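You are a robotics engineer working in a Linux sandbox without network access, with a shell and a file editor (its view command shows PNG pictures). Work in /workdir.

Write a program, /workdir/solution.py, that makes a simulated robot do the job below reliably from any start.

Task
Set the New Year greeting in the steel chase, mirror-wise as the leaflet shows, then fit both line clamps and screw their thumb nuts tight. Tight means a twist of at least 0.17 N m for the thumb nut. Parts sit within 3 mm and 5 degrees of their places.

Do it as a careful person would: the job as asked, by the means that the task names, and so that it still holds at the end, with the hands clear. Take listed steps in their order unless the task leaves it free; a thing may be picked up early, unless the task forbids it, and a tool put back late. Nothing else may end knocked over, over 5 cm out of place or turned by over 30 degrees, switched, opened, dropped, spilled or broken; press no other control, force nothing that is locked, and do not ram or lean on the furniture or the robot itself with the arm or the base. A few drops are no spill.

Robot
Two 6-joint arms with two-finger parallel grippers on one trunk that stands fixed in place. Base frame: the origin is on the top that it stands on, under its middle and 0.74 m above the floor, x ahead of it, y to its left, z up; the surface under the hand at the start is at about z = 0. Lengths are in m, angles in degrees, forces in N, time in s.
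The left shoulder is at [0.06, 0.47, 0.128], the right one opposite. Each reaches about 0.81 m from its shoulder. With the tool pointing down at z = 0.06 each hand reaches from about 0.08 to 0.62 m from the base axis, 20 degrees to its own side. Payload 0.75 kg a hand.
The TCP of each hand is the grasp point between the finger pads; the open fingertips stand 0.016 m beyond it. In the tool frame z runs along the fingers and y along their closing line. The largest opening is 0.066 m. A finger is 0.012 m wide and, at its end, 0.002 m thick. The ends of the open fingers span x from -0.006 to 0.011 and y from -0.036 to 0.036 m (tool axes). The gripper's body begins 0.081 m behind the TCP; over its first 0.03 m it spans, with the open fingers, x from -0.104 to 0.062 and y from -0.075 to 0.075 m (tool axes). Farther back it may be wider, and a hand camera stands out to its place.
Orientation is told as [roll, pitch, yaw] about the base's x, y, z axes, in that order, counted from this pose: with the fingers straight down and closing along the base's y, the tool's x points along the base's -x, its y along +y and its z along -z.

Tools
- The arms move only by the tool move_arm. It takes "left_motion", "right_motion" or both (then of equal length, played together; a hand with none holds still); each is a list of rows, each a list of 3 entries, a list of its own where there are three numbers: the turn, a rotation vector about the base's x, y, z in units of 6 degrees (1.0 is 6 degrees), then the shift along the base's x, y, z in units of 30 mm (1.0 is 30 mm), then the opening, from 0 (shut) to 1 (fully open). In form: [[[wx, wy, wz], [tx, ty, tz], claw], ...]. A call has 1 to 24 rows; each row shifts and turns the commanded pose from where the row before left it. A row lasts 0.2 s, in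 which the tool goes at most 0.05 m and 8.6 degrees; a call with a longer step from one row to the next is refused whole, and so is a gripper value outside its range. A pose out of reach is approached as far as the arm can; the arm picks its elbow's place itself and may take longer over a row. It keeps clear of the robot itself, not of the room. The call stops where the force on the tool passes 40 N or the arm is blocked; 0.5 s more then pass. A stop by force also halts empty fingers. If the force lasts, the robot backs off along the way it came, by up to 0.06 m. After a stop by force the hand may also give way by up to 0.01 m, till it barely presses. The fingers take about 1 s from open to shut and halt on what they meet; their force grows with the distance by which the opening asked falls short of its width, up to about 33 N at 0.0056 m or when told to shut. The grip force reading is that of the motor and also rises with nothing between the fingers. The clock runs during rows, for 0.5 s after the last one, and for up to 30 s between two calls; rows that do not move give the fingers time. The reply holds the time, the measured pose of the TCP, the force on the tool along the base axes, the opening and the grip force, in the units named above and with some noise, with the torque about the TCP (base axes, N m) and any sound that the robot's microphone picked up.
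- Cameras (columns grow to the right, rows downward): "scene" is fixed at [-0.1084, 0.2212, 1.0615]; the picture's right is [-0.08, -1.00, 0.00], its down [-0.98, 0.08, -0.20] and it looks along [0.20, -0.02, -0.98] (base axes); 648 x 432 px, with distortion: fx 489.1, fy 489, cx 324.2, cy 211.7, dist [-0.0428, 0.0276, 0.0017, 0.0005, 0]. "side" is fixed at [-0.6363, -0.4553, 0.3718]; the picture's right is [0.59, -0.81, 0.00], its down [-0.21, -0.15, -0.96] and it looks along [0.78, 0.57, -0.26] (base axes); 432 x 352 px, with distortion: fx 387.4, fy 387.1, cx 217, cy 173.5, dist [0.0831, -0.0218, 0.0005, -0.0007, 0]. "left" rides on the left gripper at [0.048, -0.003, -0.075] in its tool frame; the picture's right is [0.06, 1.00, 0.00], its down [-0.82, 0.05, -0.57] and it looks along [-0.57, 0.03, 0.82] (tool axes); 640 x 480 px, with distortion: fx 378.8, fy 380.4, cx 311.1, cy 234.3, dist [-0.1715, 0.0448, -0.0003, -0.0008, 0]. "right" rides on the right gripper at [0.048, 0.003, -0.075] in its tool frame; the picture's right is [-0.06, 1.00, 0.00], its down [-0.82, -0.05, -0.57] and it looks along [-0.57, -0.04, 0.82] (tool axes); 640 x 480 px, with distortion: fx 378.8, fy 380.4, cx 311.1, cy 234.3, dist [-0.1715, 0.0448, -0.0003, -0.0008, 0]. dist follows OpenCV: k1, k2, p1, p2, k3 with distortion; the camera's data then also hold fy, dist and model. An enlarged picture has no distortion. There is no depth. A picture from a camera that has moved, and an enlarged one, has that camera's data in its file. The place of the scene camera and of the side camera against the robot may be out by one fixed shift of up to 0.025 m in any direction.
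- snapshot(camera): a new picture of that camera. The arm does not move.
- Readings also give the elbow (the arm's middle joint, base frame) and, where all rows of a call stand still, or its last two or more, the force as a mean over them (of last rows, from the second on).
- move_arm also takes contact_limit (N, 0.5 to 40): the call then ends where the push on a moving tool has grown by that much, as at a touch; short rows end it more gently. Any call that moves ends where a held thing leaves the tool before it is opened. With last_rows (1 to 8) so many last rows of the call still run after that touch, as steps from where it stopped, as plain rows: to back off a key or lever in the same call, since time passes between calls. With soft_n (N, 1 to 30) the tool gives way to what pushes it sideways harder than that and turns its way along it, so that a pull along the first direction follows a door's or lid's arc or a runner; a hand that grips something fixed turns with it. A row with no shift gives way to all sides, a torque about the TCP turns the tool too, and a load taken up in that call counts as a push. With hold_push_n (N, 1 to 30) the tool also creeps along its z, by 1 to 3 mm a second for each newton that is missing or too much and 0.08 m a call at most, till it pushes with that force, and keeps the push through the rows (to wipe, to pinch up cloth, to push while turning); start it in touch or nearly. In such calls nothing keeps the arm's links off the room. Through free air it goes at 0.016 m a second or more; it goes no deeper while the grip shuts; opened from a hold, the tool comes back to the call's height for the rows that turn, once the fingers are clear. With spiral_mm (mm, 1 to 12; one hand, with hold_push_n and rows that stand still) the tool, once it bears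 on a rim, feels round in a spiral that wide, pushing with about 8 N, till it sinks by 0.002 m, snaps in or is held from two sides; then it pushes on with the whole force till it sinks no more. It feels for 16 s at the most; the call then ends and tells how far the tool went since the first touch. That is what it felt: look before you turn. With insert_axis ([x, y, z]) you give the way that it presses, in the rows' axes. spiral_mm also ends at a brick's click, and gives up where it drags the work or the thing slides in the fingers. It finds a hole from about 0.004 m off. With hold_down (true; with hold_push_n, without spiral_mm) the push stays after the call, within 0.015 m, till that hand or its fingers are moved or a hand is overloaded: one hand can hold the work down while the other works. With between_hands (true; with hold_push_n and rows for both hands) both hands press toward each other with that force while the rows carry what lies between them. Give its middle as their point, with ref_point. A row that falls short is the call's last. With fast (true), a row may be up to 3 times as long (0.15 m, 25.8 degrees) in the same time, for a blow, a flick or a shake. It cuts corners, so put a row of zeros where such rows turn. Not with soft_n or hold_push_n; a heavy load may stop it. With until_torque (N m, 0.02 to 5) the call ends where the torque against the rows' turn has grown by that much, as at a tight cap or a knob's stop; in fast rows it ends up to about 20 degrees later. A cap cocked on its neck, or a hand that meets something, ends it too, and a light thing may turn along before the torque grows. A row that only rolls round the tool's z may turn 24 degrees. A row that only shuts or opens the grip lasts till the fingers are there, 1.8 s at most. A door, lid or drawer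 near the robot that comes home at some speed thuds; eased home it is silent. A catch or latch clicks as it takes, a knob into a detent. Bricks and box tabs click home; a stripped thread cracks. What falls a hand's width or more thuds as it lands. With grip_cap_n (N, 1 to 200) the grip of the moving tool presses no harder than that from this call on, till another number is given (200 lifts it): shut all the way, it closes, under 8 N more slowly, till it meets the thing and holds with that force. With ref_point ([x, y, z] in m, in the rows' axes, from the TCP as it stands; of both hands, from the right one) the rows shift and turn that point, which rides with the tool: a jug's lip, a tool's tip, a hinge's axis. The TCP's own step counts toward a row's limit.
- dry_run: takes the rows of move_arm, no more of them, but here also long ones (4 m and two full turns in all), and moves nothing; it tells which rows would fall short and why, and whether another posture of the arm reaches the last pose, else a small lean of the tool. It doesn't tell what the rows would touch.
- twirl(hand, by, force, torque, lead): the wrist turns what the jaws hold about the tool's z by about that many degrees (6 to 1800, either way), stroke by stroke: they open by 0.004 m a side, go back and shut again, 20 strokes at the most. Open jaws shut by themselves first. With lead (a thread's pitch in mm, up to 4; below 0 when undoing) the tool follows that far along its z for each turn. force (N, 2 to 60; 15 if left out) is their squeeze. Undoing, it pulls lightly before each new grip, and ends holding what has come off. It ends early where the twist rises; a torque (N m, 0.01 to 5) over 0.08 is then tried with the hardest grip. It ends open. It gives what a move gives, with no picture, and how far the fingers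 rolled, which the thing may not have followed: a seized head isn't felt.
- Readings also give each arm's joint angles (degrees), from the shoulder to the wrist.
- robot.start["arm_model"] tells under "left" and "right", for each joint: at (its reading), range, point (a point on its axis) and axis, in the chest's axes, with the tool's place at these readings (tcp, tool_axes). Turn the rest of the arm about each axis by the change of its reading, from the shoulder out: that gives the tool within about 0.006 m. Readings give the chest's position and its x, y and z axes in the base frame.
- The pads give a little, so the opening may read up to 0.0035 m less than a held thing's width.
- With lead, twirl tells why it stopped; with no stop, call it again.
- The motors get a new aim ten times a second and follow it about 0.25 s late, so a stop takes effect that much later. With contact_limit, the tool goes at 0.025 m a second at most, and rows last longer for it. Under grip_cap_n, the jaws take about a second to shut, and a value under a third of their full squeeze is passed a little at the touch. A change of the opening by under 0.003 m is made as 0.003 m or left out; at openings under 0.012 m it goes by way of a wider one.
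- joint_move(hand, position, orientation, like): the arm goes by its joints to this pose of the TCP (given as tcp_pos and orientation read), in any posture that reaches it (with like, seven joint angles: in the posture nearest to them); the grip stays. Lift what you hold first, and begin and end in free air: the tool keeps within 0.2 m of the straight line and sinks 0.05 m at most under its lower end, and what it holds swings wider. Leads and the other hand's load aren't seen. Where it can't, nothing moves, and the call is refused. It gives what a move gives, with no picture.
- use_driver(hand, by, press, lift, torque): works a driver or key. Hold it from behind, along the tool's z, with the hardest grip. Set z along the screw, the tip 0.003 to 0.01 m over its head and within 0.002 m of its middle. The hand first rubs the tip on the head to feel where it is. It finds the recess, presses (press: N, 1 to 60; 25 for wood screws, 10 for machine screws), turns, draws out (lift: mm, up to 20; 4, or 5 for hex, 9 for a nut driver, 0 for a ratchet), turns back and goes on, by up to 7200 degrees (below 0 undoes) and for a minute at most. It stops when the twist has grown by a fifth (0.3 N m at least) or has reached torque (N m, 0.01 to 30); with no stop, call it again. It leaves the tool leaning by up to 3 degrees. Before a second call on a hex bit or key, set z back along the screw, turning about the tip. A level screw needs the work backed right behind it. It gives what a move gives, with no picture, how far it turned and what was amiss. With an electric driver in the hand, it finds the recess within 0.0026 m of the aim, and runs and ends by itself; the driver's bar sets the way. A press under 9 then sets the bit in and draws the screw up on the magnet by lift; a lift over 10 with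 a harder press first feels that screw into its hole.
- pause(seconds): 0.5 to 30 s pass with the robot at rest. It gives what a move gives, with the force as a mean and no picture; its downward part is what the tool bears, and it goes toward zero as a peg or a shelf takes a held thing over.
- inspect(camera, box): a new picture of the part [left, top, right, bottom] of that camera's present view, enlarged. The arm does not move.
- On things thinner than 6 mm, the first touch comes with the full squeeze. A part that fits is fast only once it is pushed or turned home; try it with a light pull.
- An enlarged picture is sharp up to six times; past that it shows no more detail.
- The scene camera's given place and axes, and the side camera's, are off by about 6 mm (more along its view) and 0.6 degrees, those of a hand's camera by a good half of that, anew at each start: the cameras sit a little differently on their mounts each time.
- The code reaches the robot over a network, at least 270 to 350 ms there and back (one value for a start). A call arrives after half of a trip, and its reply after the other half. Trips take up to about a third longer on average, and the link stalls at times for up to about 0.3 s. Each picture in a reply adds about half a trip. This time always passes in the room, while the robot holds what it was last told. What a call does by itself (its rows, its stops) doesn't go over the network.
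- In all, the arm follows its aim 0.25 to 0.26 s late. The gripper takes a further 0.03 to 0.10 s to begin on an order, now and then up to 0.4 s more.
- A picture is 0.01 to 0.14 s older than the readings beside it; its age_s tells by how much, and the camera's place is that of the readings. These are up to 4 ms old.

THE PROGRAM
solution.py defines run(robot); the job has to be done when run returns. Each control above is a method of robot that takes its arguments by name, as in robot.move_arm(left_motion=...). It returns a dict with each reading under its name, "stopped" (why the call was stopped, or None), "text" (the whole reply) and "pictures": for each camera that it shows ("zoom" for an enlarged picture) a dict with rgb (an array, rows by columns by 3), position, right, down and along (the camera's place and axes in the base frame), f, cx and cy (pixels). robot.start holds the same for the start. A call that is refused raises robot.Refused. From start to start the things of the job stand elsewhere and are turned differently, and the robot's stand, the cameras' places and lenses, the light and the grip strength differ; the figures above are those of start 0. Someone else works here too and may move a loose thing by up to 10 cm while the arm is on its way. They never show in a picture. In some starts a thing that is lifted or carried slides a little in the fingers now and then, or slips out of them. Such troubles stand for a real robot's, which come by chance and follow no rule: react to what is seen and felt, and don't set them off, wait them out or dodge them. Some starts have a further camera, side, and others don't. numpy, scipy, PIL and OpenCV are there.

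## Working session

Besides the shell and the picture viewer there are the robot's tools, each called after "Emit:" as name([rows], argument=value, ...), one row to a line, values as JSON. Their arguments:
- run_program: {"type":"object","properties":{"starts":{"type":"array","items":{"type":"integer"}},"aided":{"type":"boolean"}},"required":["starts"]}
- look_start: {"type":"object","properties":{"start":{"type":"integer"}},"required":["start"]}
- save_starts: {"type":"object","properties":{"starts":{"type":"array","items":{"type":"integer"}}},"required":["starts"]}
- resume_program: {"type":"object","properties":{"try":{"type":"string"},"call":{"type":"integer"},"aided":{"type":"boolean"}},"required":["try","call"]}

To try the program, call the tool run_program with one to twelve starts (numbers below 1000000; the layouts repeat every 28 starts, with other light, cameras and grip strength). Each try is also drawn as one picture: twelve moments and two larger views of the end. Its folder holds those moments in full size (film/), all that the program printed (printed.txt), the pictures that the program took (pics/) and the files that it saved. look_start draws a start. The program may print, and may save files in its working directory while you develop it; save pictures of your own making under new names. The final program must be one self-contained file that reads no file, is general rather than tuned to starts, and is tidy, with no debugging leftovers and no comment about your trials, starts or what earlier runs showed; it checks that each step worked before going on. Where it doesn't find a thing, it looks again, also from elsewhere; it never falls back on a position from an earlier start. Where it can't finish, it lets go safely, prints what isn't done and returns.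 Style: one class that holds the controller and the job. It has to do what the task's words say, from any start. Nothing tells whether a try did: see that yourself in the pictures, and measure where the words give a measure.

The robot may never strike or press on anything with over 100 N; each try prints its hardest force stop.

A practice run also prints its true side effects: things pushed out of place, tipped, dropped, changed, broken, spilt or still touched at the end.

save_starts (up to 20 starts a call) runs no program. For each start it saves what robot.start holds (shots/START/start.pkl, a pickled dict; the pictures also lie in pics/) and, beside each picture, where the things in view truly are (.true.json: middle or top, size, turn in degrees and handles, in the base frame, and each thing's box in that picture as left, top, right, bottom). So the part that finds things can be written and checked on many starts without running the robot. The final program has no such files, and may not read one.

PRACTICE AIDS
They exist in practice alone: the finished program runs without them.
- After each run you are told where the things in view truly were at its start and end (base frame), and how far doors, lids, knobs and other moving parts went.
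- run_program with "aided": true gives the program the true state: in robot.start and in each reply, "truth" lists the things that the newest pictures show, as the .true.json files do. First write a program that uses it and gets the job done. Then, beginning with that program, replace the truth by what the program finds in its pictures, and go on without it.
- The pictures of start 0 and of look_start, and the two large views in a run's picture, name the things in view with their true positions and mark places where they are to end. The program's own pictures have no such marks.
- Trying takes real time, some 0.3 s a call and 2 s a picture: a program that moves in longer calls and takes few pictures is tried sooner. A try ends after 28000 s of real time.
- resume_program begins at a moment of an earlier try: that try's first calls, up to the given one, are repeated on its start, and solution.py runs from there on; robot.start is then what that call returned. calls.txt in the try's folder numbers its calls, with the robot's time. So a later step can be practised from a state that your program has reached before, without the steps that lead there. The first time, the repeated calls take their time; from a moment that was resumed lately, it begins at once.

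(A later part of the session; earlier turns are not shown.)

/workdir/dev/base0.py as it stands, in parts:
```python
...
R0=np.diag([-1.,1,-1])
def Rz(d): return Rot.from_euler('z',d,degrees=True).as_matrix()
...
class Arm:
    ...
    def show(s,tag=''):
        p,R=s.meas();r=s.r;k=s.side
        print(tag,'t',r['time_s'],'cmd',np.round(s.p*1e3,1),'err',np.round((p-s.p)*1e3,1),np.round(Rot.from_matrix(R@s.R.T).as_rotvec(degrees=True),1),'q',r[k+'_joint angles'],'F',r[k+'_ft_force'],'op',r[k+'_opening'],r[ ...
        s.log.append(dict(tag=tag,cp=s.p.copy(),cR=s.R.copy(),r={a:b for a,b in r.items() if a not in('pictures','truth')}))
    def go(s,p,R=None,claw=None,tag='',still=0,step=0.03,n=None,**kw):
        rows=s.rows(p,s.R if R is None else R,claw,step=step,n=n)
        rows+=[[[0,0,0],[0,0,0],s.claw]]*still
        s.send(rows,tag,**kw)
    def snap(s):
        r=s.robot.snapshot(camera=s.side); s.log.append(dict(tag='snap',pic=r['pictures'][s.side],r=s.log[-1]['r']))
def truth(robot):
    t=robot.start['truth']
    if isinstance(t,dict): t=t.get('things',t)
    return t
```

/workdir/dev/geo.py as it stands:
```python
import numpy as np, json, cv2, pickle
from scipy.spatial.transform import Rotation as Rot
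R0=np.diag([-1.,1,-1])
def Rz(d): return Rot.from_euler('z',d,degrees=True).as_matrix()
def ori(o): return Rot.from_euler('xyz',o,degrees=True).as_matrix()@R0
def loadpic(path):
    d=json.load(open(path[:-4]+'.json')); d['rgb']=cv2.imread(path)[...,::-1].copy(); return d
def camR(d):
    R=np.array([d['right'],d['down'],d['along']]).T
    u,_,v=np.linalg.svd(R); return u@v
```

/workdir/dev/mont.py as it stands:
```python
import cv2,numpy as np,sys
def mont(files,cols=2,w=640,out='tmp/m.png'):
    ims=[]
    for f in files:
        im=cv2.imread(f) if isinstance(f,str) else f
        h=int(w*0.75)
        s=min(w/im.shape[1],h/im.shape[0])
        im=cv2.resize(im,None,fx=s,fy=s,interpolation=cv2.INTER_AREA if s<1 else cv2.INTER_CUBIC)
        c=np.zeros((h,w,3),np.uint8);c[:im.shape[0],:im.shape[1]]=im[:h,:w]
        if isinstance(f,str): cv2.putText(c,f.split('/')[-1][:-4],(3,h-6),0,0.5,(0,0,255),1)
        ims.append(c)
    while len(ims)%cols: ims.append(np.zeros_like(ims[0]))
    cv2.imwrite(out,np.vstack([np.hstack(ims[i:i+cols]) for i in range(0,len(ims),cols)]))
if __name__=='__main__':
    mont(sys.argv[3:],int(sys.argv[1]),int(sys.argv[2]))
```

View /workdir/tmp/m.png

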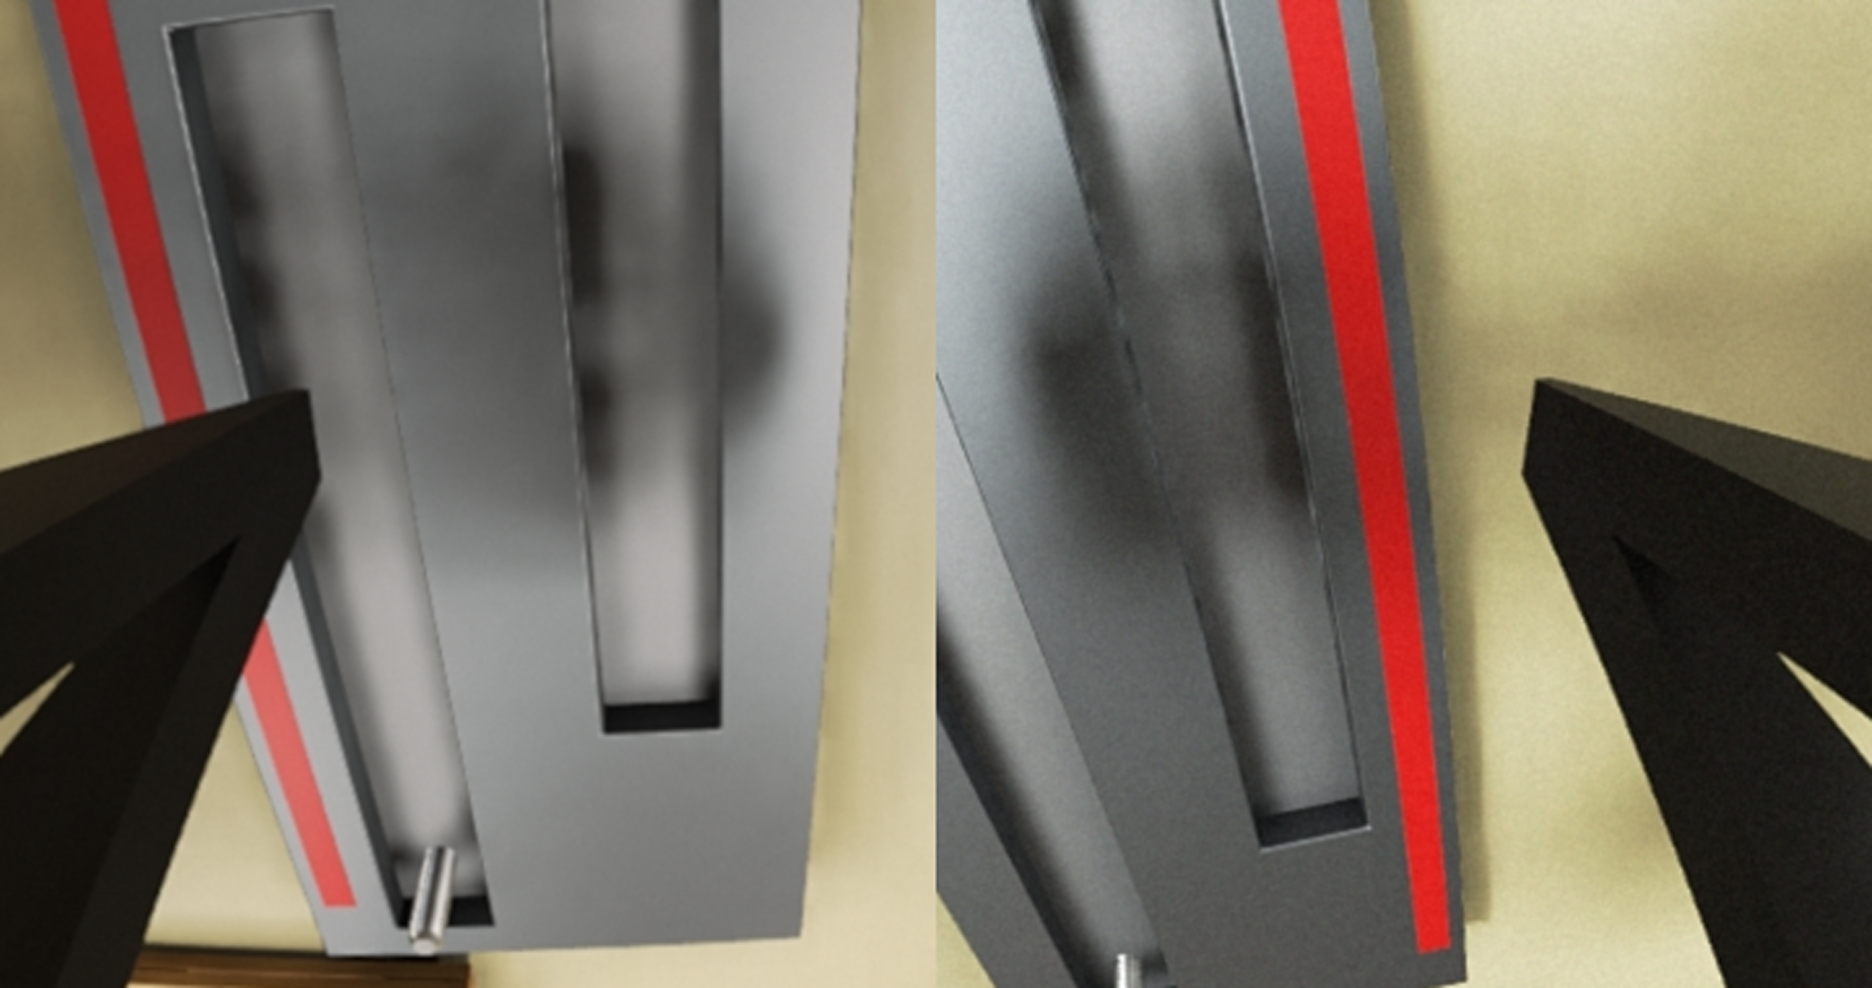

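```bash
cd /workdir; cat >> dev/base0.py <<'E'
def Ry(d): return Rot.from_euler('y',d,degrees=True).as_matrix()
def Rx(d): return Rot.from_euler('x',d,degrees=True).as_matrix()
def zoom(a,box):
    r=a.robot.inspect(camera=a.side,box=box); a.log.append(dict(tag='zoom',pic=r['pictures']['zoom'],r=a.log[-1]['r']))
def jmove(a,p,R,tag='jm'):
    o=Rot.from_matrix(R@R0.T).as_euler('xyz',degrees=True)
    a.r=a.robot.joint_move(hand=a.side,position=list(map(float,p)),orientation=o.tolist()); a.p=np.array(p,float);a.R=R;a.show(tag)
E
cat dev/base0.py > solution.py; cat >> solution.py <<'E'
def run(robot):
    T=truth(robot)
    ch=[t for t in T if 'chase' in t['name']][0]
    c=np.array(ch['centre']);Rc=Rz(ch['yaw'])
    out={}
    for side,flip in(('left',0),('right',180)):
        a=Arm(robot,side);p0,Rr=a.p.copy(),a.R.copy()
        sg=1 if flip==0 else -1
        def at(x,y,z): return c*[1,1,0]+Rc@[x*sg,y*sg,z]
        def O(yaw=0,pitch=0,roll=0): return Rz(ch['yaw']+flip+yaw)@Ry(pitch)@Rx(roll)@R0
        a.go(at(-0.12,0,0.16),O(),tag='hi');a.snap()
        d=robot.dry_run(**{side+'_motion':[[[0,0,0],[0,-10*sg,0],1]]});print(d['text'],[k for k in d])
        a.go(at(-0.06,0,0.12),O(0,10),tag='m');a.snap()
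        a.go(at(-0.03,0.02,0.07),O(0,-20),tag='m');a.snap()
        a.go(at(0.02,0.02,0.05),O(0,-20),tag='m');a.snap()
        zoom(a,[150,60,470,300])
        a.go(at(0.02,-0.02,0.05),O(0,-20,5),tag='m');a.snap()
        a.go(at(-0.02,-0.02,0.06),O(15,0,-5),tag='m');a.snap()
        a.go(at(-0.075,0.02,0.06),O(0,0),tag='m');a.snap()
        zoom(a,[210,50,410,200])
        a.go(at(-0.075,0.02,0.07),O(-90*sg*-1,0),tag='m');a.snap()
        zoom(a,[210,50,410,200])
        a.go(at(-0.075,0.02,0.07),O(0,0),tag='m');a.snap()
        a.go(at(-0.075,0.0,0.15),O(0,0),tag='m');a.snap()
        cl=[t for t in T if 'clamp' in t['name'] and t['centre'][1]*sg>0][0]
        Rt=Rz(cl['yaw'])
        def tp(x,y,z): return np.array(cl['centre'])*[1,1,0]+Rt@[x,y,z]
        def Ot(yaw=0,pitch=0,roll=0): return Rz(cl['yaw']+flip+yaw)@Ry(pitch)@Rx(roll)@R0
        x0=-0.025*sg
        a.go(tp(x0-0.03*sg,-0.075,0.20),Ot(0,20),tag='tray');a.snap()
        a.go(tp(x0,-0.075,0.12),Ot(0,10),tag='tray');a.snap()
        a.go(tp(x0,-0.075,0.09),Ot(0,-20),tag='tray');a.snap()
        a.go(tp(0,0,0.05),Ot(0,0),tag='clamp');a.snap()
        zoom(a,[190,20,430,200])
        n=(-0.075,-0.05) if sg>0 else (0.075,0)
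        a.go(tp(*n,0.05),Ot(0,0),tag='nut');a.snap()
        zoom(a,[210,50,410,200])
        n=(-0.025,-0.10) if sg>0 else (0.025,-0.10)
        a.go(tp(*n,0.055),Ot(0,0),tag='A');a.snap()
        zoom(a,[210,70,410,220])
        a.go(tp(*n,0.18),Ot(0,0),tag='up');a.snap()
        jmove(a,p0,Rr,tag='home')
        out[side]=a.log
    pickle.dump(out,open('log.pkl','wb'))
E
```

```text
(no output)
```

Emit:
run_program(starts=[0], aided=true)

```text
start 0: the program ran to its end; ended at 101 s after 84 calls; force stops 0; side effects: none; picture: runs/005_start0/film.png
truly, at the start (base frame, m): steel type chase middle [0.193, 0.018, 0.015], turned -102.0 degrees; blank spacer middle [0.129, -0.194, 0.017], turned -100.0 degrees; letter h type middle [0.18, 0.332, 0.019], turned -84.0 degrees; letter a type middle [0.086, 0.27, 0.019], turned -84.0 degrees; letter p type middle [0.08, -0.186, 0.019], turned -100.0 degrees; letter p type middle [0.031, 0.317, 0.019], turned -84.0 degrees; letter y type middle [0.141, 0.223, 0.019], turned -84.0 degrees; blank spacer middle [0.042, 0.213, 0.017], turned -84.0 degrees; line clamp middle [0.188, 0.258, 0.013], turned -84.0 degrees; star type middle [0.071, -0.237, 0.019], turned -100.0 degrees; figure two type middle [0.12, -0.246, 0.019], turned -100.0 degrees; figure nought type middle [0.013, -0.28, 0.019], turned -100.0 degrees; figure two type middle [0.036, 0.265, 0.019], turned -84.0 degrees; figure seven type middle [0.031, -0.177, 0.019], turned -100.0 degrees; star type middle [0.081, 0.322, 0.019], turned -84.0 degrees; line clamp middle [0.174, -0.23, 0.013], turned -100.0 degrees
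truly, at the end (base frame, m): steel type chase middle [0.193, 0.018, 0.015], turned -102.0 degrees; blank spacer middle [0.129, -0.194, 0.017], turned -100.0 degrees; letter h type middle [0.18, 0.332, 0.019], turned -84.0 degrees; letter a type middle [0.086, 0.27, 0.019], turned -84.0 degrees; letter p type middle [0.08, -0.186, 0.019], turned -100.0 degrees; letter p type middle [0.031, 0.317, 0.019], turned -84.0 degrees; letter y type middle [0.141, 0.223, 0.019], turned -84.0 degrees; blank spacer middle [0.042, 0.213, 0.017], turned -84.0 degrees; line clamp middle [0.188, 0.258, 0.013], turned -84.0 degrees; star type middle [0.071, -0.237, 0.019], turned -100.0 degrees; figure two type middle [0.12, -0.246, 0.019], turned -100.0 degrees; figure nought type middle [0.013, -0.28, 0.019], turned -100.0 degrees; figure two type middle [0.036, 0.265, 0.019], turned -84.0 degrees; figure seven type middle [0.031, -0.177, 0.019], turned -100.0 degrees; star type middle [0.081, 0.322, 0.019], turned -84.0 degrees; line clamp middle [0.174, -0.23, 0.013], turned -100.0 degrees
0.066 0.2 None
m t 59.1 cmd [167.2  -7.2  70. ] err [-1.  -5.1 -3.7] [-1.8  1.9 -0. ] q [76.1, 16.9, 0.0, 101.2, 2.7, 44.2, -3.3] F [2.5, 10.3, -1.8] op 0.066 0.0 None
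m t 60.9 cmd [177.6  41.7  50. ] err [-2.8 -4.5  6.8] [-0.1  1.5  0.3] q [76.5, 25.4, 0.0, 90.0, 2.7, 45.1, -3.2] F [-2.2, -9.4, -0.5] op 0.066 0.1 None
m t 63.4 cmd [216.7  33.4  50. ] err [-4.5 -3.7  7.9] [0.  1.1 0.1] q [69.7, 26.2, 0.0, 88.7, 12.2, 47.0, -16.1] F [-4.6, -10.0, -1.1] op 0.066 0.1 None
m t 65.8 cmd [208.4  -5.7  60. ] err [-1.2 -4.5  7.7] [ 0.1  1.6 -0.6] q [73.5, 28.2, 0.0, 80.7, -3.3, 69.9, -17.8] F [-3.9, -11.6, -1.4] op 0.066 0.0 None
m t 67.8 cmd [157.8 -51.2  60. ] err [ 0.6 -4.5 -3.3] [-1.6  1.5  0.2] q [76.2, 20.9, 0.0, 94.9, 1.1, 66.2, -2.6] F [3.3, 10.7, -1.0] op 0.066 0.1 None
m t 72.7 cmd [157.8 -51.2  70. ] err [-1.8 -5.9 -5.4] [-1.1 -0.1  0.1] q [77.0, 19.4, 0.0, 95.6, -0.3, 66.1, 89.0] F [1.7, 1.9, -5.6] op 0.066 0.1 None
m t 77.7 cmd [157.8 -51.2  70. ] err [-1.6 -4.5 -0.4] [-0.8  1.5 -0.5] q [76.3, 19.3, 0.0, 94.7, 1.4, 67.2, -1.8] F [0.0, -3.7, -4.5] op 0.066 0.0 None
m t 79.7 cmd [177.4 -55.4 150. ] err [-2.1 -2.1 -6.2] [-1.5  1.9 -0.4] q [73.7, 16.2, 0.0, 84.7, 1.4, 81.2, -4.1] F [0.0, -1.1, -5.5] op 0.066 0.0 None
tray t 82.7 cmd [  90.6 -271.1  200. ] err [ 0.8  1.3 12. ] [ 0.2  1.  -0.7] q [79.9, -16.3, 0.0, 112.6, 1.2, 103.7, 0.5] F [2.2, 6.6, 2.0] op 0.066 0.1 None
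tray t 84.8 cmd [  95.8 -241.6  120. ] err [-0.6 -4.8 16.7] [ 0.6  1.1 -0.3] q [80.0, -15.6, 0.0, 124.9, 1.2, 80.3, -0.2] F [-1.2, 1.3, 3.5] op 0.066 0.0 None
tray t 87.2 cmd [  95.8 -241.6   90. ] err [-1.8 -4.2 11.8] [-0.6  1.3  0.4] q [80.4, -32.9, 0.0, 146.9, 1.5, 46.9, -0.7] F [-0.4, 6.2, 1.4] op 0.066 0.1 None
clamp t 89.4 cmd [ 174. -230.   50.] err [-5.  -5.4  9.6] [ 0.7  1.4 -0.2] q [63.9, -8.4, 0.0, 134.0, 1.9, 54.6, -17.1] F [-3.5, -4.8, -2.1] op 0.066 0.1 None
nut t 92.0 cmd [ 161.  -303.9   50. ] err [-1.9 -0.7 11.1] [ 0.1  1.6 -0. ] q [57.6, -21.1, 0.0, 145.3, 1.7, 56.6, -23.3] F [2.9, 6.1, -1.5] op 0.066 0.0 None
A t 94.8 cmd [  71.2 -237.3   55. ] err [-0.1 -9.4 10.5] [-0.2  1.3 -0.1] q [85.9, -15.7, 0.0, 139.8, 1.6, 56.3, 5.0] F [0.0, -7.2, 0.7] op 0.066 0.0 None
up t 97.8 cmd [  71.2 -237.3  180. ] err [-0.5 -3.   4.1] [-0.9  1.4  0.1] q [86.2, -23.2, 0.0, 121.5, 1.3, 82.7, 5.9] F [1.4, 1.4, -5.9] op 0.066 0.0 None
home t 101.2 cmd [290.1   5.4 211.3] err [-1.   0.6 -7.5] [-0.9  0.6  0.7] q [64.3, 44.6, 0.0, 25.2, 0.2, 111.9, 63.4] F [-1.2, -2.5, 0.7] op 0.066 0.1 None
```

```bash
cd /workdir; sed -n 2,8p runs/005_start0/printed.txt | cut -c1-400; python3 dev/mont.py 3 640 $(ls runs/005_start0/pics/*_zoom.png | head -9)
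```

```text
left hand would fall short: row 1 (row 1: the arm would meet the other arm; short by 0.214 m and 0.0 degrees; no clear posture reaches the last pose from here) ['stopped', 'text', 'left hand would fall short', 'truth', 'pictures']
m t 6.7 cmd [205.5  76.7 120. ] err [-0.3  2.3 -0.1] [-0.4  0.7 -0.2] q [71.7, 19.4, 0.0, 85.0, -4.4, 84.2, -29.8] F [-3.2, 10.8, -3.1] op 0.066 0.1 None
m t 9.1 cmd [218.8  43.2  70. ] err [ -2.3   3.4 -13.3] [ 1.5  0.9 -0.4] q [64.3, 16.7, 0.0, 103.9, 17.0, 46.5, -48.3] F [4.6, -10.8, -2.0] op 0.066 0.1 None
m t 10.9 cmd [208.4  -5.7  50. ] err [-2.1  5.2 -4.1] [ 0.1  0.6 -0. ] q [68.1, 23.3, 0.0, 95.8, 16.0, 45.5, -43.6] F [-3.4, 9.8, 1.0] op 0.066 0.0 None
m t 13.1 cmd [169.3   2.6  50. ] err [ -1.7   4.  -15.1] [ 1.5  1.  -0.2] q [74.8, 20.7, 0.0, 102.4, 8.1, 38.9, -31.9] F [2.7, -10.4, -2.6] op 0.066 0.2 None
m t 15.6 cmd [177.6  41.7  60. ] err [-2.8  3.9 -1.6] [-0.3 -0.1 -0.2] q [72.7, 22.6, 0.0, 92.0, 5.2, 66.5, -16.7] F [-2.6, 10.2, -0.9] op 0.066 0.1 None
m t 17.5 cmd [228.2  87.2  60. ] err [ -4.4   1.3 -11.3] [1.6 1.1 0.5] q [66.6, 19.8, 0.0, 98.5, 0.4, 63.7, -35.2] F [4.6, -11.1, -1.4] op 0.066 0.1 None
```

View /workdir/tmp/m.png

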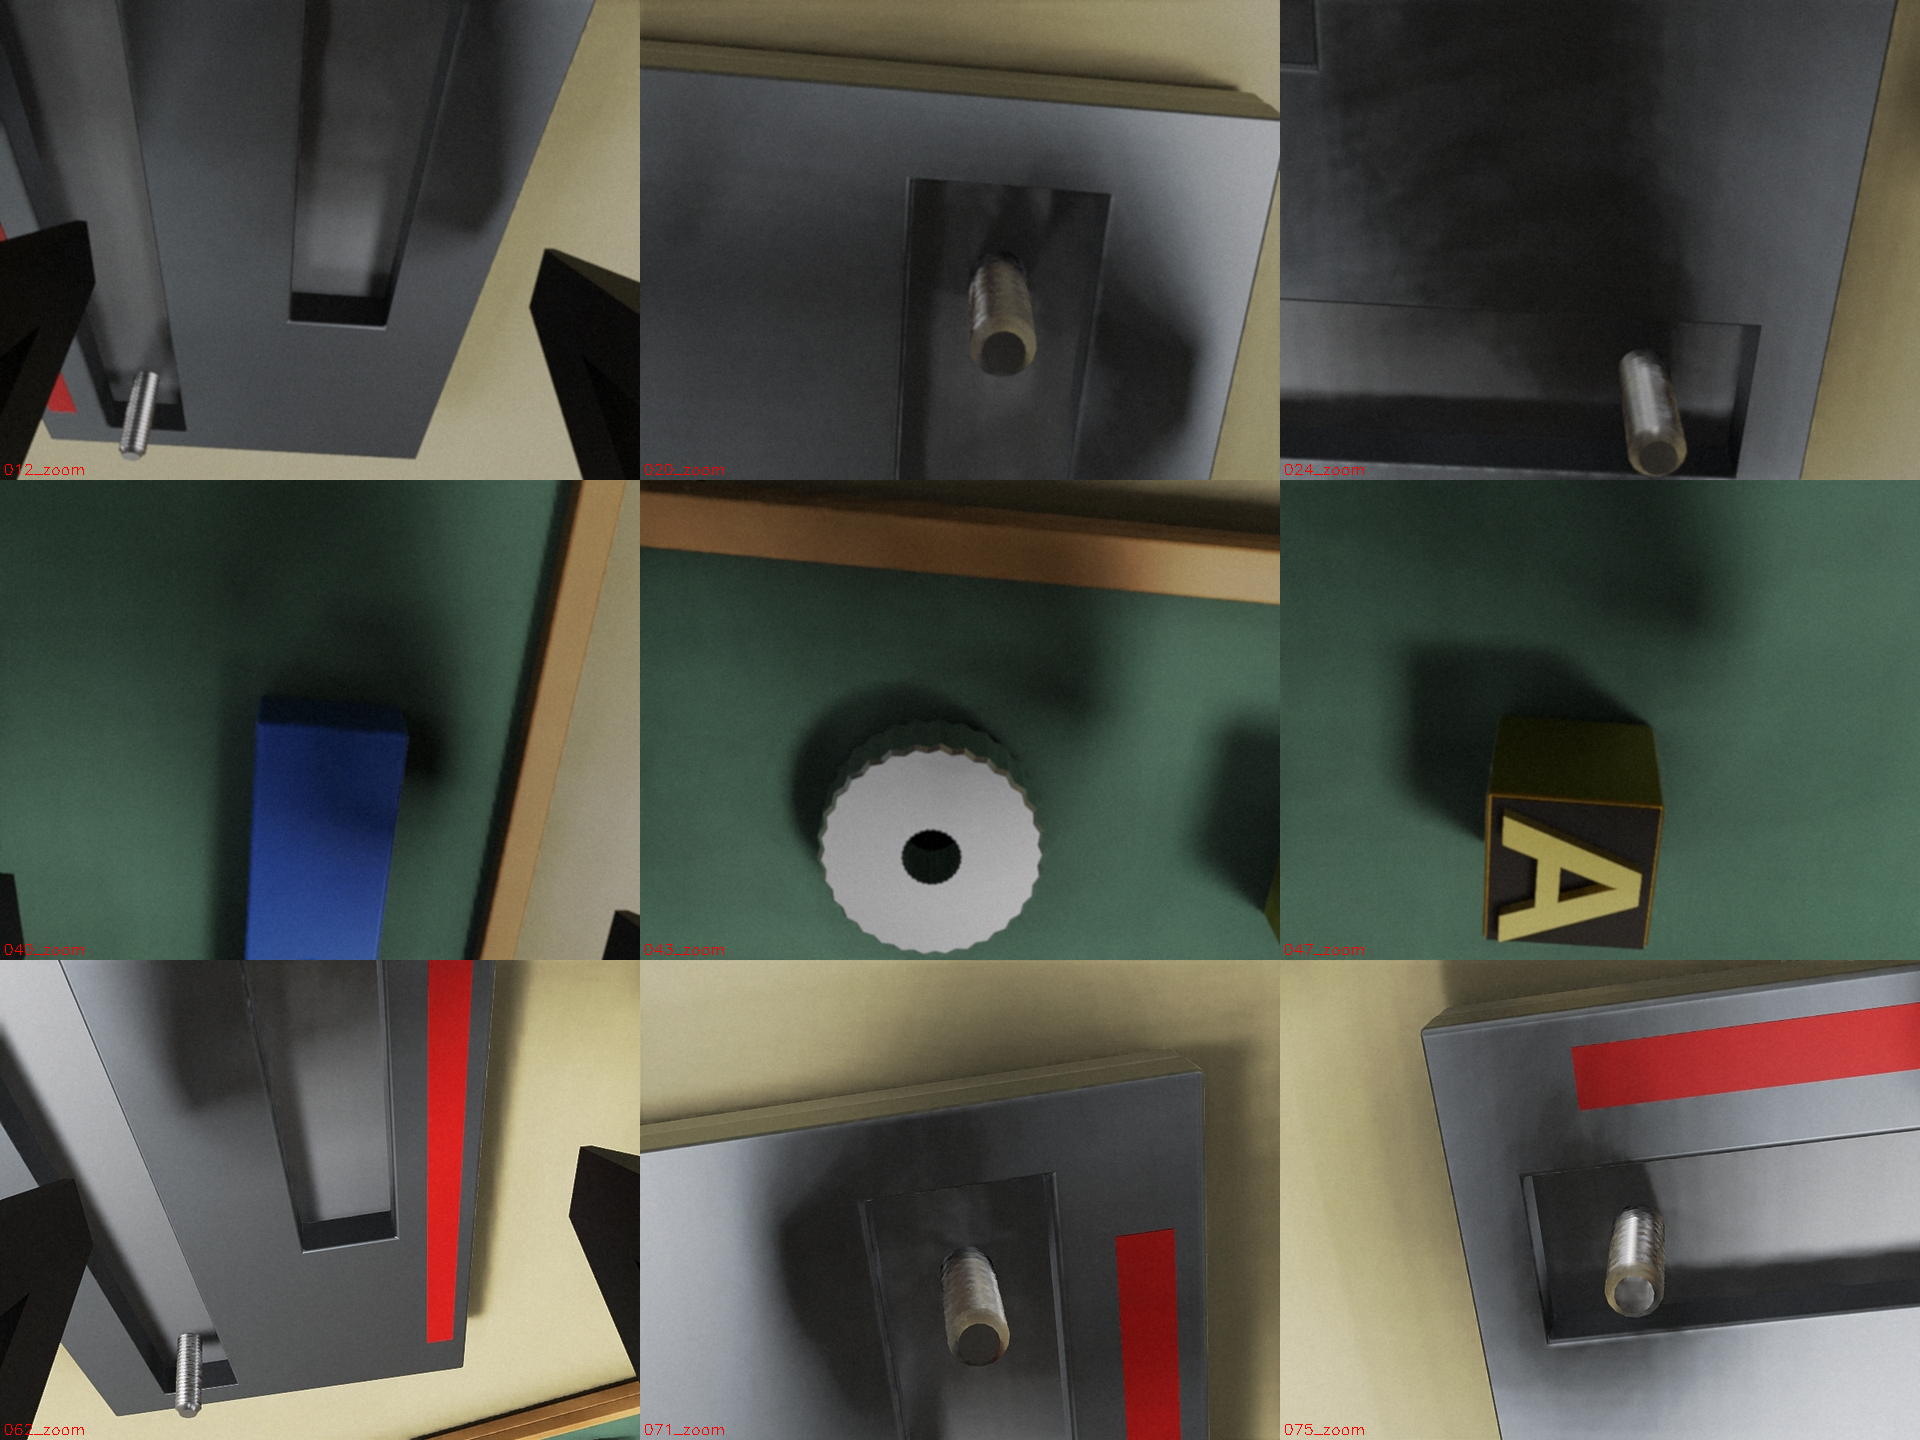

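```bash
cd /workdir; cat >> dev/geo.py <<'E'
def T_(R,p):
    T=np.eye(4);T[:3,:3]=R;T[:3,3]=p;return T
def inv(T): return T_(T[:3,:3].T,-T[:3,:3].T@T[:3,3])
def ap(T,P): return np.asarray(P)@T[:3,:3].T+T[:3,3]
def ex(v): return T_(Rot.from_rotvec(v[3:]).as_matrix(),v[:3])
def lg(T): return np.r_[T[:3,3],Rot.from_matrix(T[:3,:3]).as_rotvec()]
def camT(d): return T_(camR(d),d['position'])
def proj(d,P):
    z=np.maximum(P[...,2],1e-4);x=P[...,0]/z;y=P[...,1]/z
    if 'dist' in d:
        k1,k2,p1,p2,k3=d['dist'];r=np.minimum(x*x+y*y,2.0);g=1+r*(k1+r*(k2+r*k3))
        x,y=x*g+2*p1*x*y+p2*(r+2*x*x),y*g+p1*(r+2*y*y)+2*p2*x*y
    return np.stack([d['f']*x+d['cx'],d.get('fy',d['f'])*y+d['cy']],-1)
def rays(d,uv):
    uv=np.asarray(uv,float).reshape(-1,1,2)
    K=np.array([[d['f'],0,d['cx']],[0,d.get('fy',d['f']),d['cy']],[0,0,1]])
    n=cv2.undistortPointsIter(uv,K,np.array(d.get('dist',[0]*5),float),None,None,(3,30,1e-9)).reshape(-1,2)
    return np.c_[n,np.ones(len(n))]
def back(d,Tc,uv,z):
    r=rays(d,uv)@Tc[:3,:3].T; return Tc[:3,3]+r*((z-Tc[2,3])/r[:,2:])
def samp(img,uv):
    sh=uv.shape[:-1];u=uv.reshape(sh[0],-1,2).astype(np.float32)
    return cv2.remap(img,u[...,0],u[...,1],cv2.INTER_LINEAR,borderMode=cv2.BORDER_REPLICATE).reshape(*sh,-1)
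def ortho(d,Tc,x0,x1,y0,y1,z,res):
    X,Y=np.meshgrid(np.arange(x0,x1,res),np.arange(y1,y0,-res));P=ap(inv(Tc),np.stack([X,Y,0*X+z],-1))
    uv=proj(d,P).astype(np.float32)
    return cv2.remap(d['rgb'],uv[...,0],uv[...,1],cv2.INTER_CUBIC)
W={'red':np.array([1,-.5,-.5]),'yel':np.array([.5,.5,-1]),'lum':np.array([.58,.58,.58]),'grn':np.array([-1,1,0.]),'any':np.zeros(3),'blu':np.array([-1,0,1.])}
def find_edges(d,Tc,P,D,w,rng):
    """P points, D tangents (object frame). feature w rises to the left of D (seen from above)."""
    if 'img' not in d: d['img']=cv2.GaussianBlur(d['rgb'].astype(np.float32),(0,0),0.7)
    Ti=inv(Tc);Pc=ap(Ti,P);uv=proj(d,Pc);t=proj(d,ap(Ti,P+D*1e-4))-uv;t/=np.linalg.norm(t,axis=1,keepdims=True)+1e-12
    n=np.c_[t[:,1],-t[:,0]]
    s=np.arange(-rng-1.5,rng+1.51,0.5);a=np.array([-3,-1.5,0,1.5,3])
    pr=samp(d['img'],uv[:,None,None]+s[None,:,None,None]*n[:,None,None]+a[None,None,:,None]*t[:,None,None]).mean(2)
    g=(pr[:,4:]-pr[:,:-4]);s=s[2:-2]
    sc=np.where(np.abs(w).sum(1)[:,None]>0,np.einsum('nsc,nc->ns',g,w),np.linalg.norm(g,axis=2))
    pk=(sc[:,1:-1]>=sc[:,:-2])&(sc[:,1:-1]>=sc[:,2:])
    k=np.argmax(np.where(pk,sc[:,1:-1]*np.exp(-.5*(s[1:-1]/rng)**2),-1),1)+1;i=np.arange(len(P))
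    l,c,r=sc[i,k-1],sc[i,k],sc[i,k+1]
    off=s[k]+0.25*(l-r)/np.minimum(l-2*c+r,-1e-6)
    h,wd=d['rgb'].shape[:2]
    ok=pk[i,k-1]&(Pc[:,2]>0.02)&(uv[:,0]>3)&(uv[:,0]<wd-4)&(uv[:,1]>3)&(uv[:,1]<h-4)&(np.hypot(Pc[:,0],Pc[:,1])<1.35*Pc[:,2])
    dark=np.minimum(pr[i,np.maximum(k-4,0)].max(1),pr[i,np.minimum(k+8,pr.shape[1]-1)].max(1))
    return uv+off[:,None]*n,n,c,ok,dark
E
cat > dev/ba.py <<'E'
import sys; sys.path.insert(0,'dev')
from geo import *
from scipy.optimize import least_squares
np.set_printoptions(precision=2,suppress=True,linewidth=200)
G=dict(L=105,W=46,H=12,sy=20.5,sw=9.4,e1=51,e2=51,o1=97,o2=97,r0=-36.5,r1=-42.5,rl=90,rz=0.1,F=6)
def segs(G):
    g=type('o',(),G);S=[]
    def rect(x0,x1,y0,y1,z,kind,name,sg=1):
        c=[(x0,y0),(x1,y0),(x1,y1),(x0,y1)]
        for i in range(4): S.append(((*c[i],z),(*c[(i+1)%4],z),kind,sg,name+str(i)))
    rect(-g.L,g.L,-g.W,g.W,g.H,'yel','out',-1)
    rect(-g.rl,g.rl,g.r1,g.r0,g.H+g.rz,'red','red')
    rect(-g.o1,g.e1,g.sy-g.sw,g.sy+g.sw,g.H,'any','s1')
    rect(-g.e2,g.o2,-g.sy-g.sw,-g.sy+g.sw,g.H,'any','s2')
    return S
def points(G,step=3):
    S0=segs(G0);P=[];D=[];w=[];nm=[]
    for (a,b,k,sg,name),s0 in zip(segs(G),S0):
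        a,b=np.array(a)*1e-3,np.array(b)*1e-3;l=np.linalg.norm(np.subtract(s0[0],s0[1]));n=max(3,int(l/step))
        for f in np.linspace(1.5/l,1-1.5/l,n): P.append(a+(b-a)*f);D.append((b-a)/np.linalg.norm(b-a));w.append(W[k]*sg);nm.append(name)
    return np.array(P),np.array(D),np.array(w),np.array(nm)
G0=dict(G)
def fit(d,Tc,P,D,w,wt,rngs=(20,14,10,6,4,3,2,2),sig=(0.02,0.1)):
    T0=Tc.copy()
    for rng in rngs:
        q,n,c,ok,dark=find_edges(d,Tc,P,D,w,rng);ok&=(c>4)&(dark>38)&(wt>0)
        if rng>4: ok&=np.abs(w).sum(1)>0
        for it in range(3):
            f=lambda T:np.einsum('ni,ni->n',proj(d,ap(inv(T),P[ok]))-q[ok],n[ok])
            r=f(Tc);J=np.stack([(f(Tc@ex(np.eye(6)[j]*1e-5))-r)/1e-5 for j in range(6)],1)
            s=max(rng*0.2,0.3);ww=wt[ok]/(1+(r/s)**2)**1.5/s**2*np.minimum(c[ok]/12,1)
            Pi=np.diag(1/np.repeat(sig,3)**2)
            Tc=Tc@ex(-np.linalg.solve(J.T@(J*ww[:,None])+Pi,J.T@(ww*r)+Pi@lg(inv(T0)@Tc)))
    return Tc,q,n,ok,f(Tc)
def coarse(d,Tc):
    im=d['rgb'].astype(np.float32);s=im.sum(2)+30
    red=np.clip((im[...,0]-im[...,1]-abs(im[...,1]-im[...,2]))/s*8,0,1);yel=np.clip(((im[...,0]+im[...,1])/2-im[...,2])/s*20-0.3,0,1)*(1-red)
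    dark=im.max(2)<40;grey=(1-red)*(1-yel)
    F=np.dstack([red,yel,grey])*(~dark)[...,None]
    X,Y=np.meshgrid(np.arange(-121.5,122,3),np.arange(-60,61,3));X=X.ravel();Y=Y.ravel()
    ins=(abs(X)<105)&(abs(Y)<46);rd=(abs(X)<90)&(Y<-36)&(Y>-43)
    M=np.c_[np.where(rd,3,-1),np.where(ins,-1,1),np.where(ins&~rd,1,-1)];P=np.c_[X,Y,0*X+12]*1e-3
    rng=np.random.default_rng(0);mu=np.zeros(6);C=np.diag(np.array([.006]*3+[.06]*3)**2)
    k=d['f']/379
    for sg in (10,8,6,5,4,3,2,2):
        Fb=cv2.GaussianBlur(F.astype(np.float32),(0,0),sg*k);V=rng.multivariate_normal(mu,C,150);sc=[]
        for v in V:
            uv=proj(d,ap(inv(Tc@ex(v)),P)).astype(np.float32)[None]
            sc.append((cv2.remap(Fb,uv[...,0],uv[...,1],cv2.INTER_LINEAR)[0]*M).sum()-3*((v/np.array([.008]*3+[.06]*3))**2).sum())
        b=V[np.argsort(sc)[-20:]];C=0.3*C+0.7*np.cov((b).T)*1.5;mu=b.mean(0)
    return Tc@ex(mu)
def draw(d,Tc,P,q=None,ok=None,k=1):
    im=cv2.resize(d['rgb'][...,::-1].copy(),None,fx=k,fy=k)
    for u in proj(d,ap(inv(Tc),P)):
        if abs(u).max()<3000: cv2.circle(im,tuple(np.round((u+.5)*k-.5).astype(int)),1,(0,255,0),-1)
    return im
if __name__=='__main__':
    from mont import mont
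    obs=[];ims=[]
    P,D,w,nm=points(G);wt=np.where(np.abs(w).sum(1)>0,1,0.15)
    for run,c,yaw in(('004_start20',[0.27,0.054,0],-88),('005_start0',[0.193,0.018,0],-102)):
        L=pickle.load(open(f'runs/{run}/log.pkl','rb'));Tw=T_(Rz(yaw),c)
        for side in L:
            tag=''
            for e in L[side]:
                if 'pic' not in e: tag=e['tag'];continue
                if tag in('tray','clamp','nut','A','up'): continue
                d=e['pic'];Tr=inv(Tw)@camT(d)
                T0=Tc if e['tag']=='zoom' else coarse(d,Tr)
                Tc,q,n,ok,r=fit(d,T0,P,D,w,wt,sig=(0.02,0.1) if e['tag']!='zoom' else (0.001,0.005))
                v=lg(inv(Tr)@Tc);print(run,side,e['tag'],ok.sum(),np.median(abs(r)).round(2),(Tc[:3,3]-Tr[:3,3])*1e3,np.degrees(Tr[:3,:3]@v[3:]))
                obs.append(dict(run=run,side=side,d=d,Tc=Tc,r=e['r'],Tw=Tw,zoom=e['tag']=='zoom'));ims.append(draw(d,Tc,P))
    for o in obs: o['d'].pop('img')
    pickle.dump(obs,open('tmp/obs.pkl','wb'));mont(ims,7,280)
E
time python3 dev/ba.py
```

```text
004_start20 left snap 389 0.11 [ 3.22  4.12 -4.81] [ 2.36  1.59 -4.37]
004_start20 left snap 313 0.18 [ 2.58  4.01 -4.95] [ 2.42  1.49 -4.74]
004_start20 left snap 443 0.34 [ 1.62  4.94 -5.06] [ 2.22  1.3  -5.55]
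004_start20 left snap 346 0.29 [ 2.22  4.28 -4.9 ] [ 2.33  1.36 -5.5 ]
004_start20 left snap 227 0.72 [ 2.1   4.49 -4.98] [ 2.24  1.34 -5.43]
004_start20 left snap 176 0.17 [ 4.52 11.4  -6.92] [-0.84  1.28 -5.56]
004_start20 left snap 160 0.18 [ 4.46 11.35 -6.93] [-0.85  1.28 -5.59]
004_start20 right snap 434 0.19 [ 0.29  3.74 -6.7 ] [-2.43  0.4  -4.35]
004_start20 right snap 377 0.29 [ 0.42  4.17 -6.22] [-2.61  0.43 -4.57]
004_start20 right snap 500 0.46 [-0.56  1.74 -7.06] [-2.5   0.38 -5.58]
004_start20 right snap 427 0.49 [-0.37  2.3  -6.46] [-2.69  0.37 -5.54]
004_start20 right snap 236 0.34 [ 1.73  2.59 -6.71] [-2.75  0.68 -5.35]
004_start20 right snap 160 0.19 [-1.37  3.74 -5.95] [-3.31  0.16 -5.6 ]
004_start20 right snap 144 0.17 [-1.52  3.45 -5.7 ] [-3.24  0.08 -5.66]
005_start0 left snap 518 0.23 [-2.57 -3.71 -2.04] [1.98 0.99 1.77]
005_start0 left snap 462 0.2 [-1.73 -2.61 -1.28] [2.03 0.79 1.65]
005_start0 left snap 316 0.22 [-1.59 -3.05 -4.32] [0.46 0.98 1.11]
005_start0 left snap 196 0.19 [-1.68 -3.82 -4.85] [0.38 0.8  1.15]
005_start0 left zoom 124 0.12 [-1.63 -3.69 -4.84] [0.31 0.89 1.07]
005_start0 left snap 233 0.28 [-2.22 -3.7  -4.35] [0.24 0.4  1.  ]
005_start0 left snap 344 0.21 [-1.24 -4.27 -2.57] [1.28 1.02 1.36]
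005_start0 left snap 380 0.22 [-1.58 -2.45 -2.41] [1.51 0.99 1.37]
005_start0 left zoom 33 0.18 [-1.52 -2.61 -1.99] [1.54 1.1  1.29]
005_start0 left snap 100 0.16 [ 12.62 -12.33  13.15] [-0.36  1.73  1.74]
005_start0 left zoom 37 0.07 [ 12.63 -12.19  13.23] [-0.37  1.68  1.67]
005_start0 left snap 402 0.22 [-1.75 -2.52 -2.33] [1.57 0.9  1.33]
005_start0 left snap 512 0.19 [-2.18 -3.42 -1.98] [1.91 0.92 1.72]
005_start0 right snap 534 0.19 [ 1.77  0.12 -5.56] [-2.34 -0.77 -3.24]
005_start0 right snap 523 0.26 [ 2.36  2.71 -5.08] [-2.35 -0.81 -3.09]
005_start0 right snap 365 0.36 [ 0.5   2.62 -4.63] [-2.9  -0.87 -3.78]
005_start0 right snap 252 0.26 [ 0.69  3.82 -4.69] [-3.02 -0.78 -3.59]
005_start0 right zoom 206 0.39 [ 0.51  3.75 -4.65] [-2.96 -0.89 -3.62]
005_start0 right snap 244 0.26 [-0.39  2.89 -4.29] [-3.22 -0.6  -3.38]
005_start0 right snap 405 0.4 [ 2.29  1.99 -6.25] [-2.51 -0.64 -3.62]
005_start0 right snap 444 0.32 [ 0.66  1.32 -5.  ] [-2.15 -1.   -3.79]
005_start0 right zoom 56 0.44 [ 0.91  1.46 -4.62] [-2.14 -1.03 -3.8 ]
005_start0 right snap 249 0.28 [ 1.84  8.29 -3.72] [-2.63 -1.2  -3.81]
005_start0 right zoom 78 0.19 [ 1.69  8.23 -3.89] [-2.6  -1.31 -3.86]
005_start0 right snap 420 0.25 [ 0.6   1.21 -4.84] [-2.24 -0.98 -3.72]
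005_start0 right snap 534 0.22 [ 1.69  1.18 -5.29] [-2.41 -0.82 -3.23]
real	0m10.656s
user	0m10.354s
sys	0m0.524s
```

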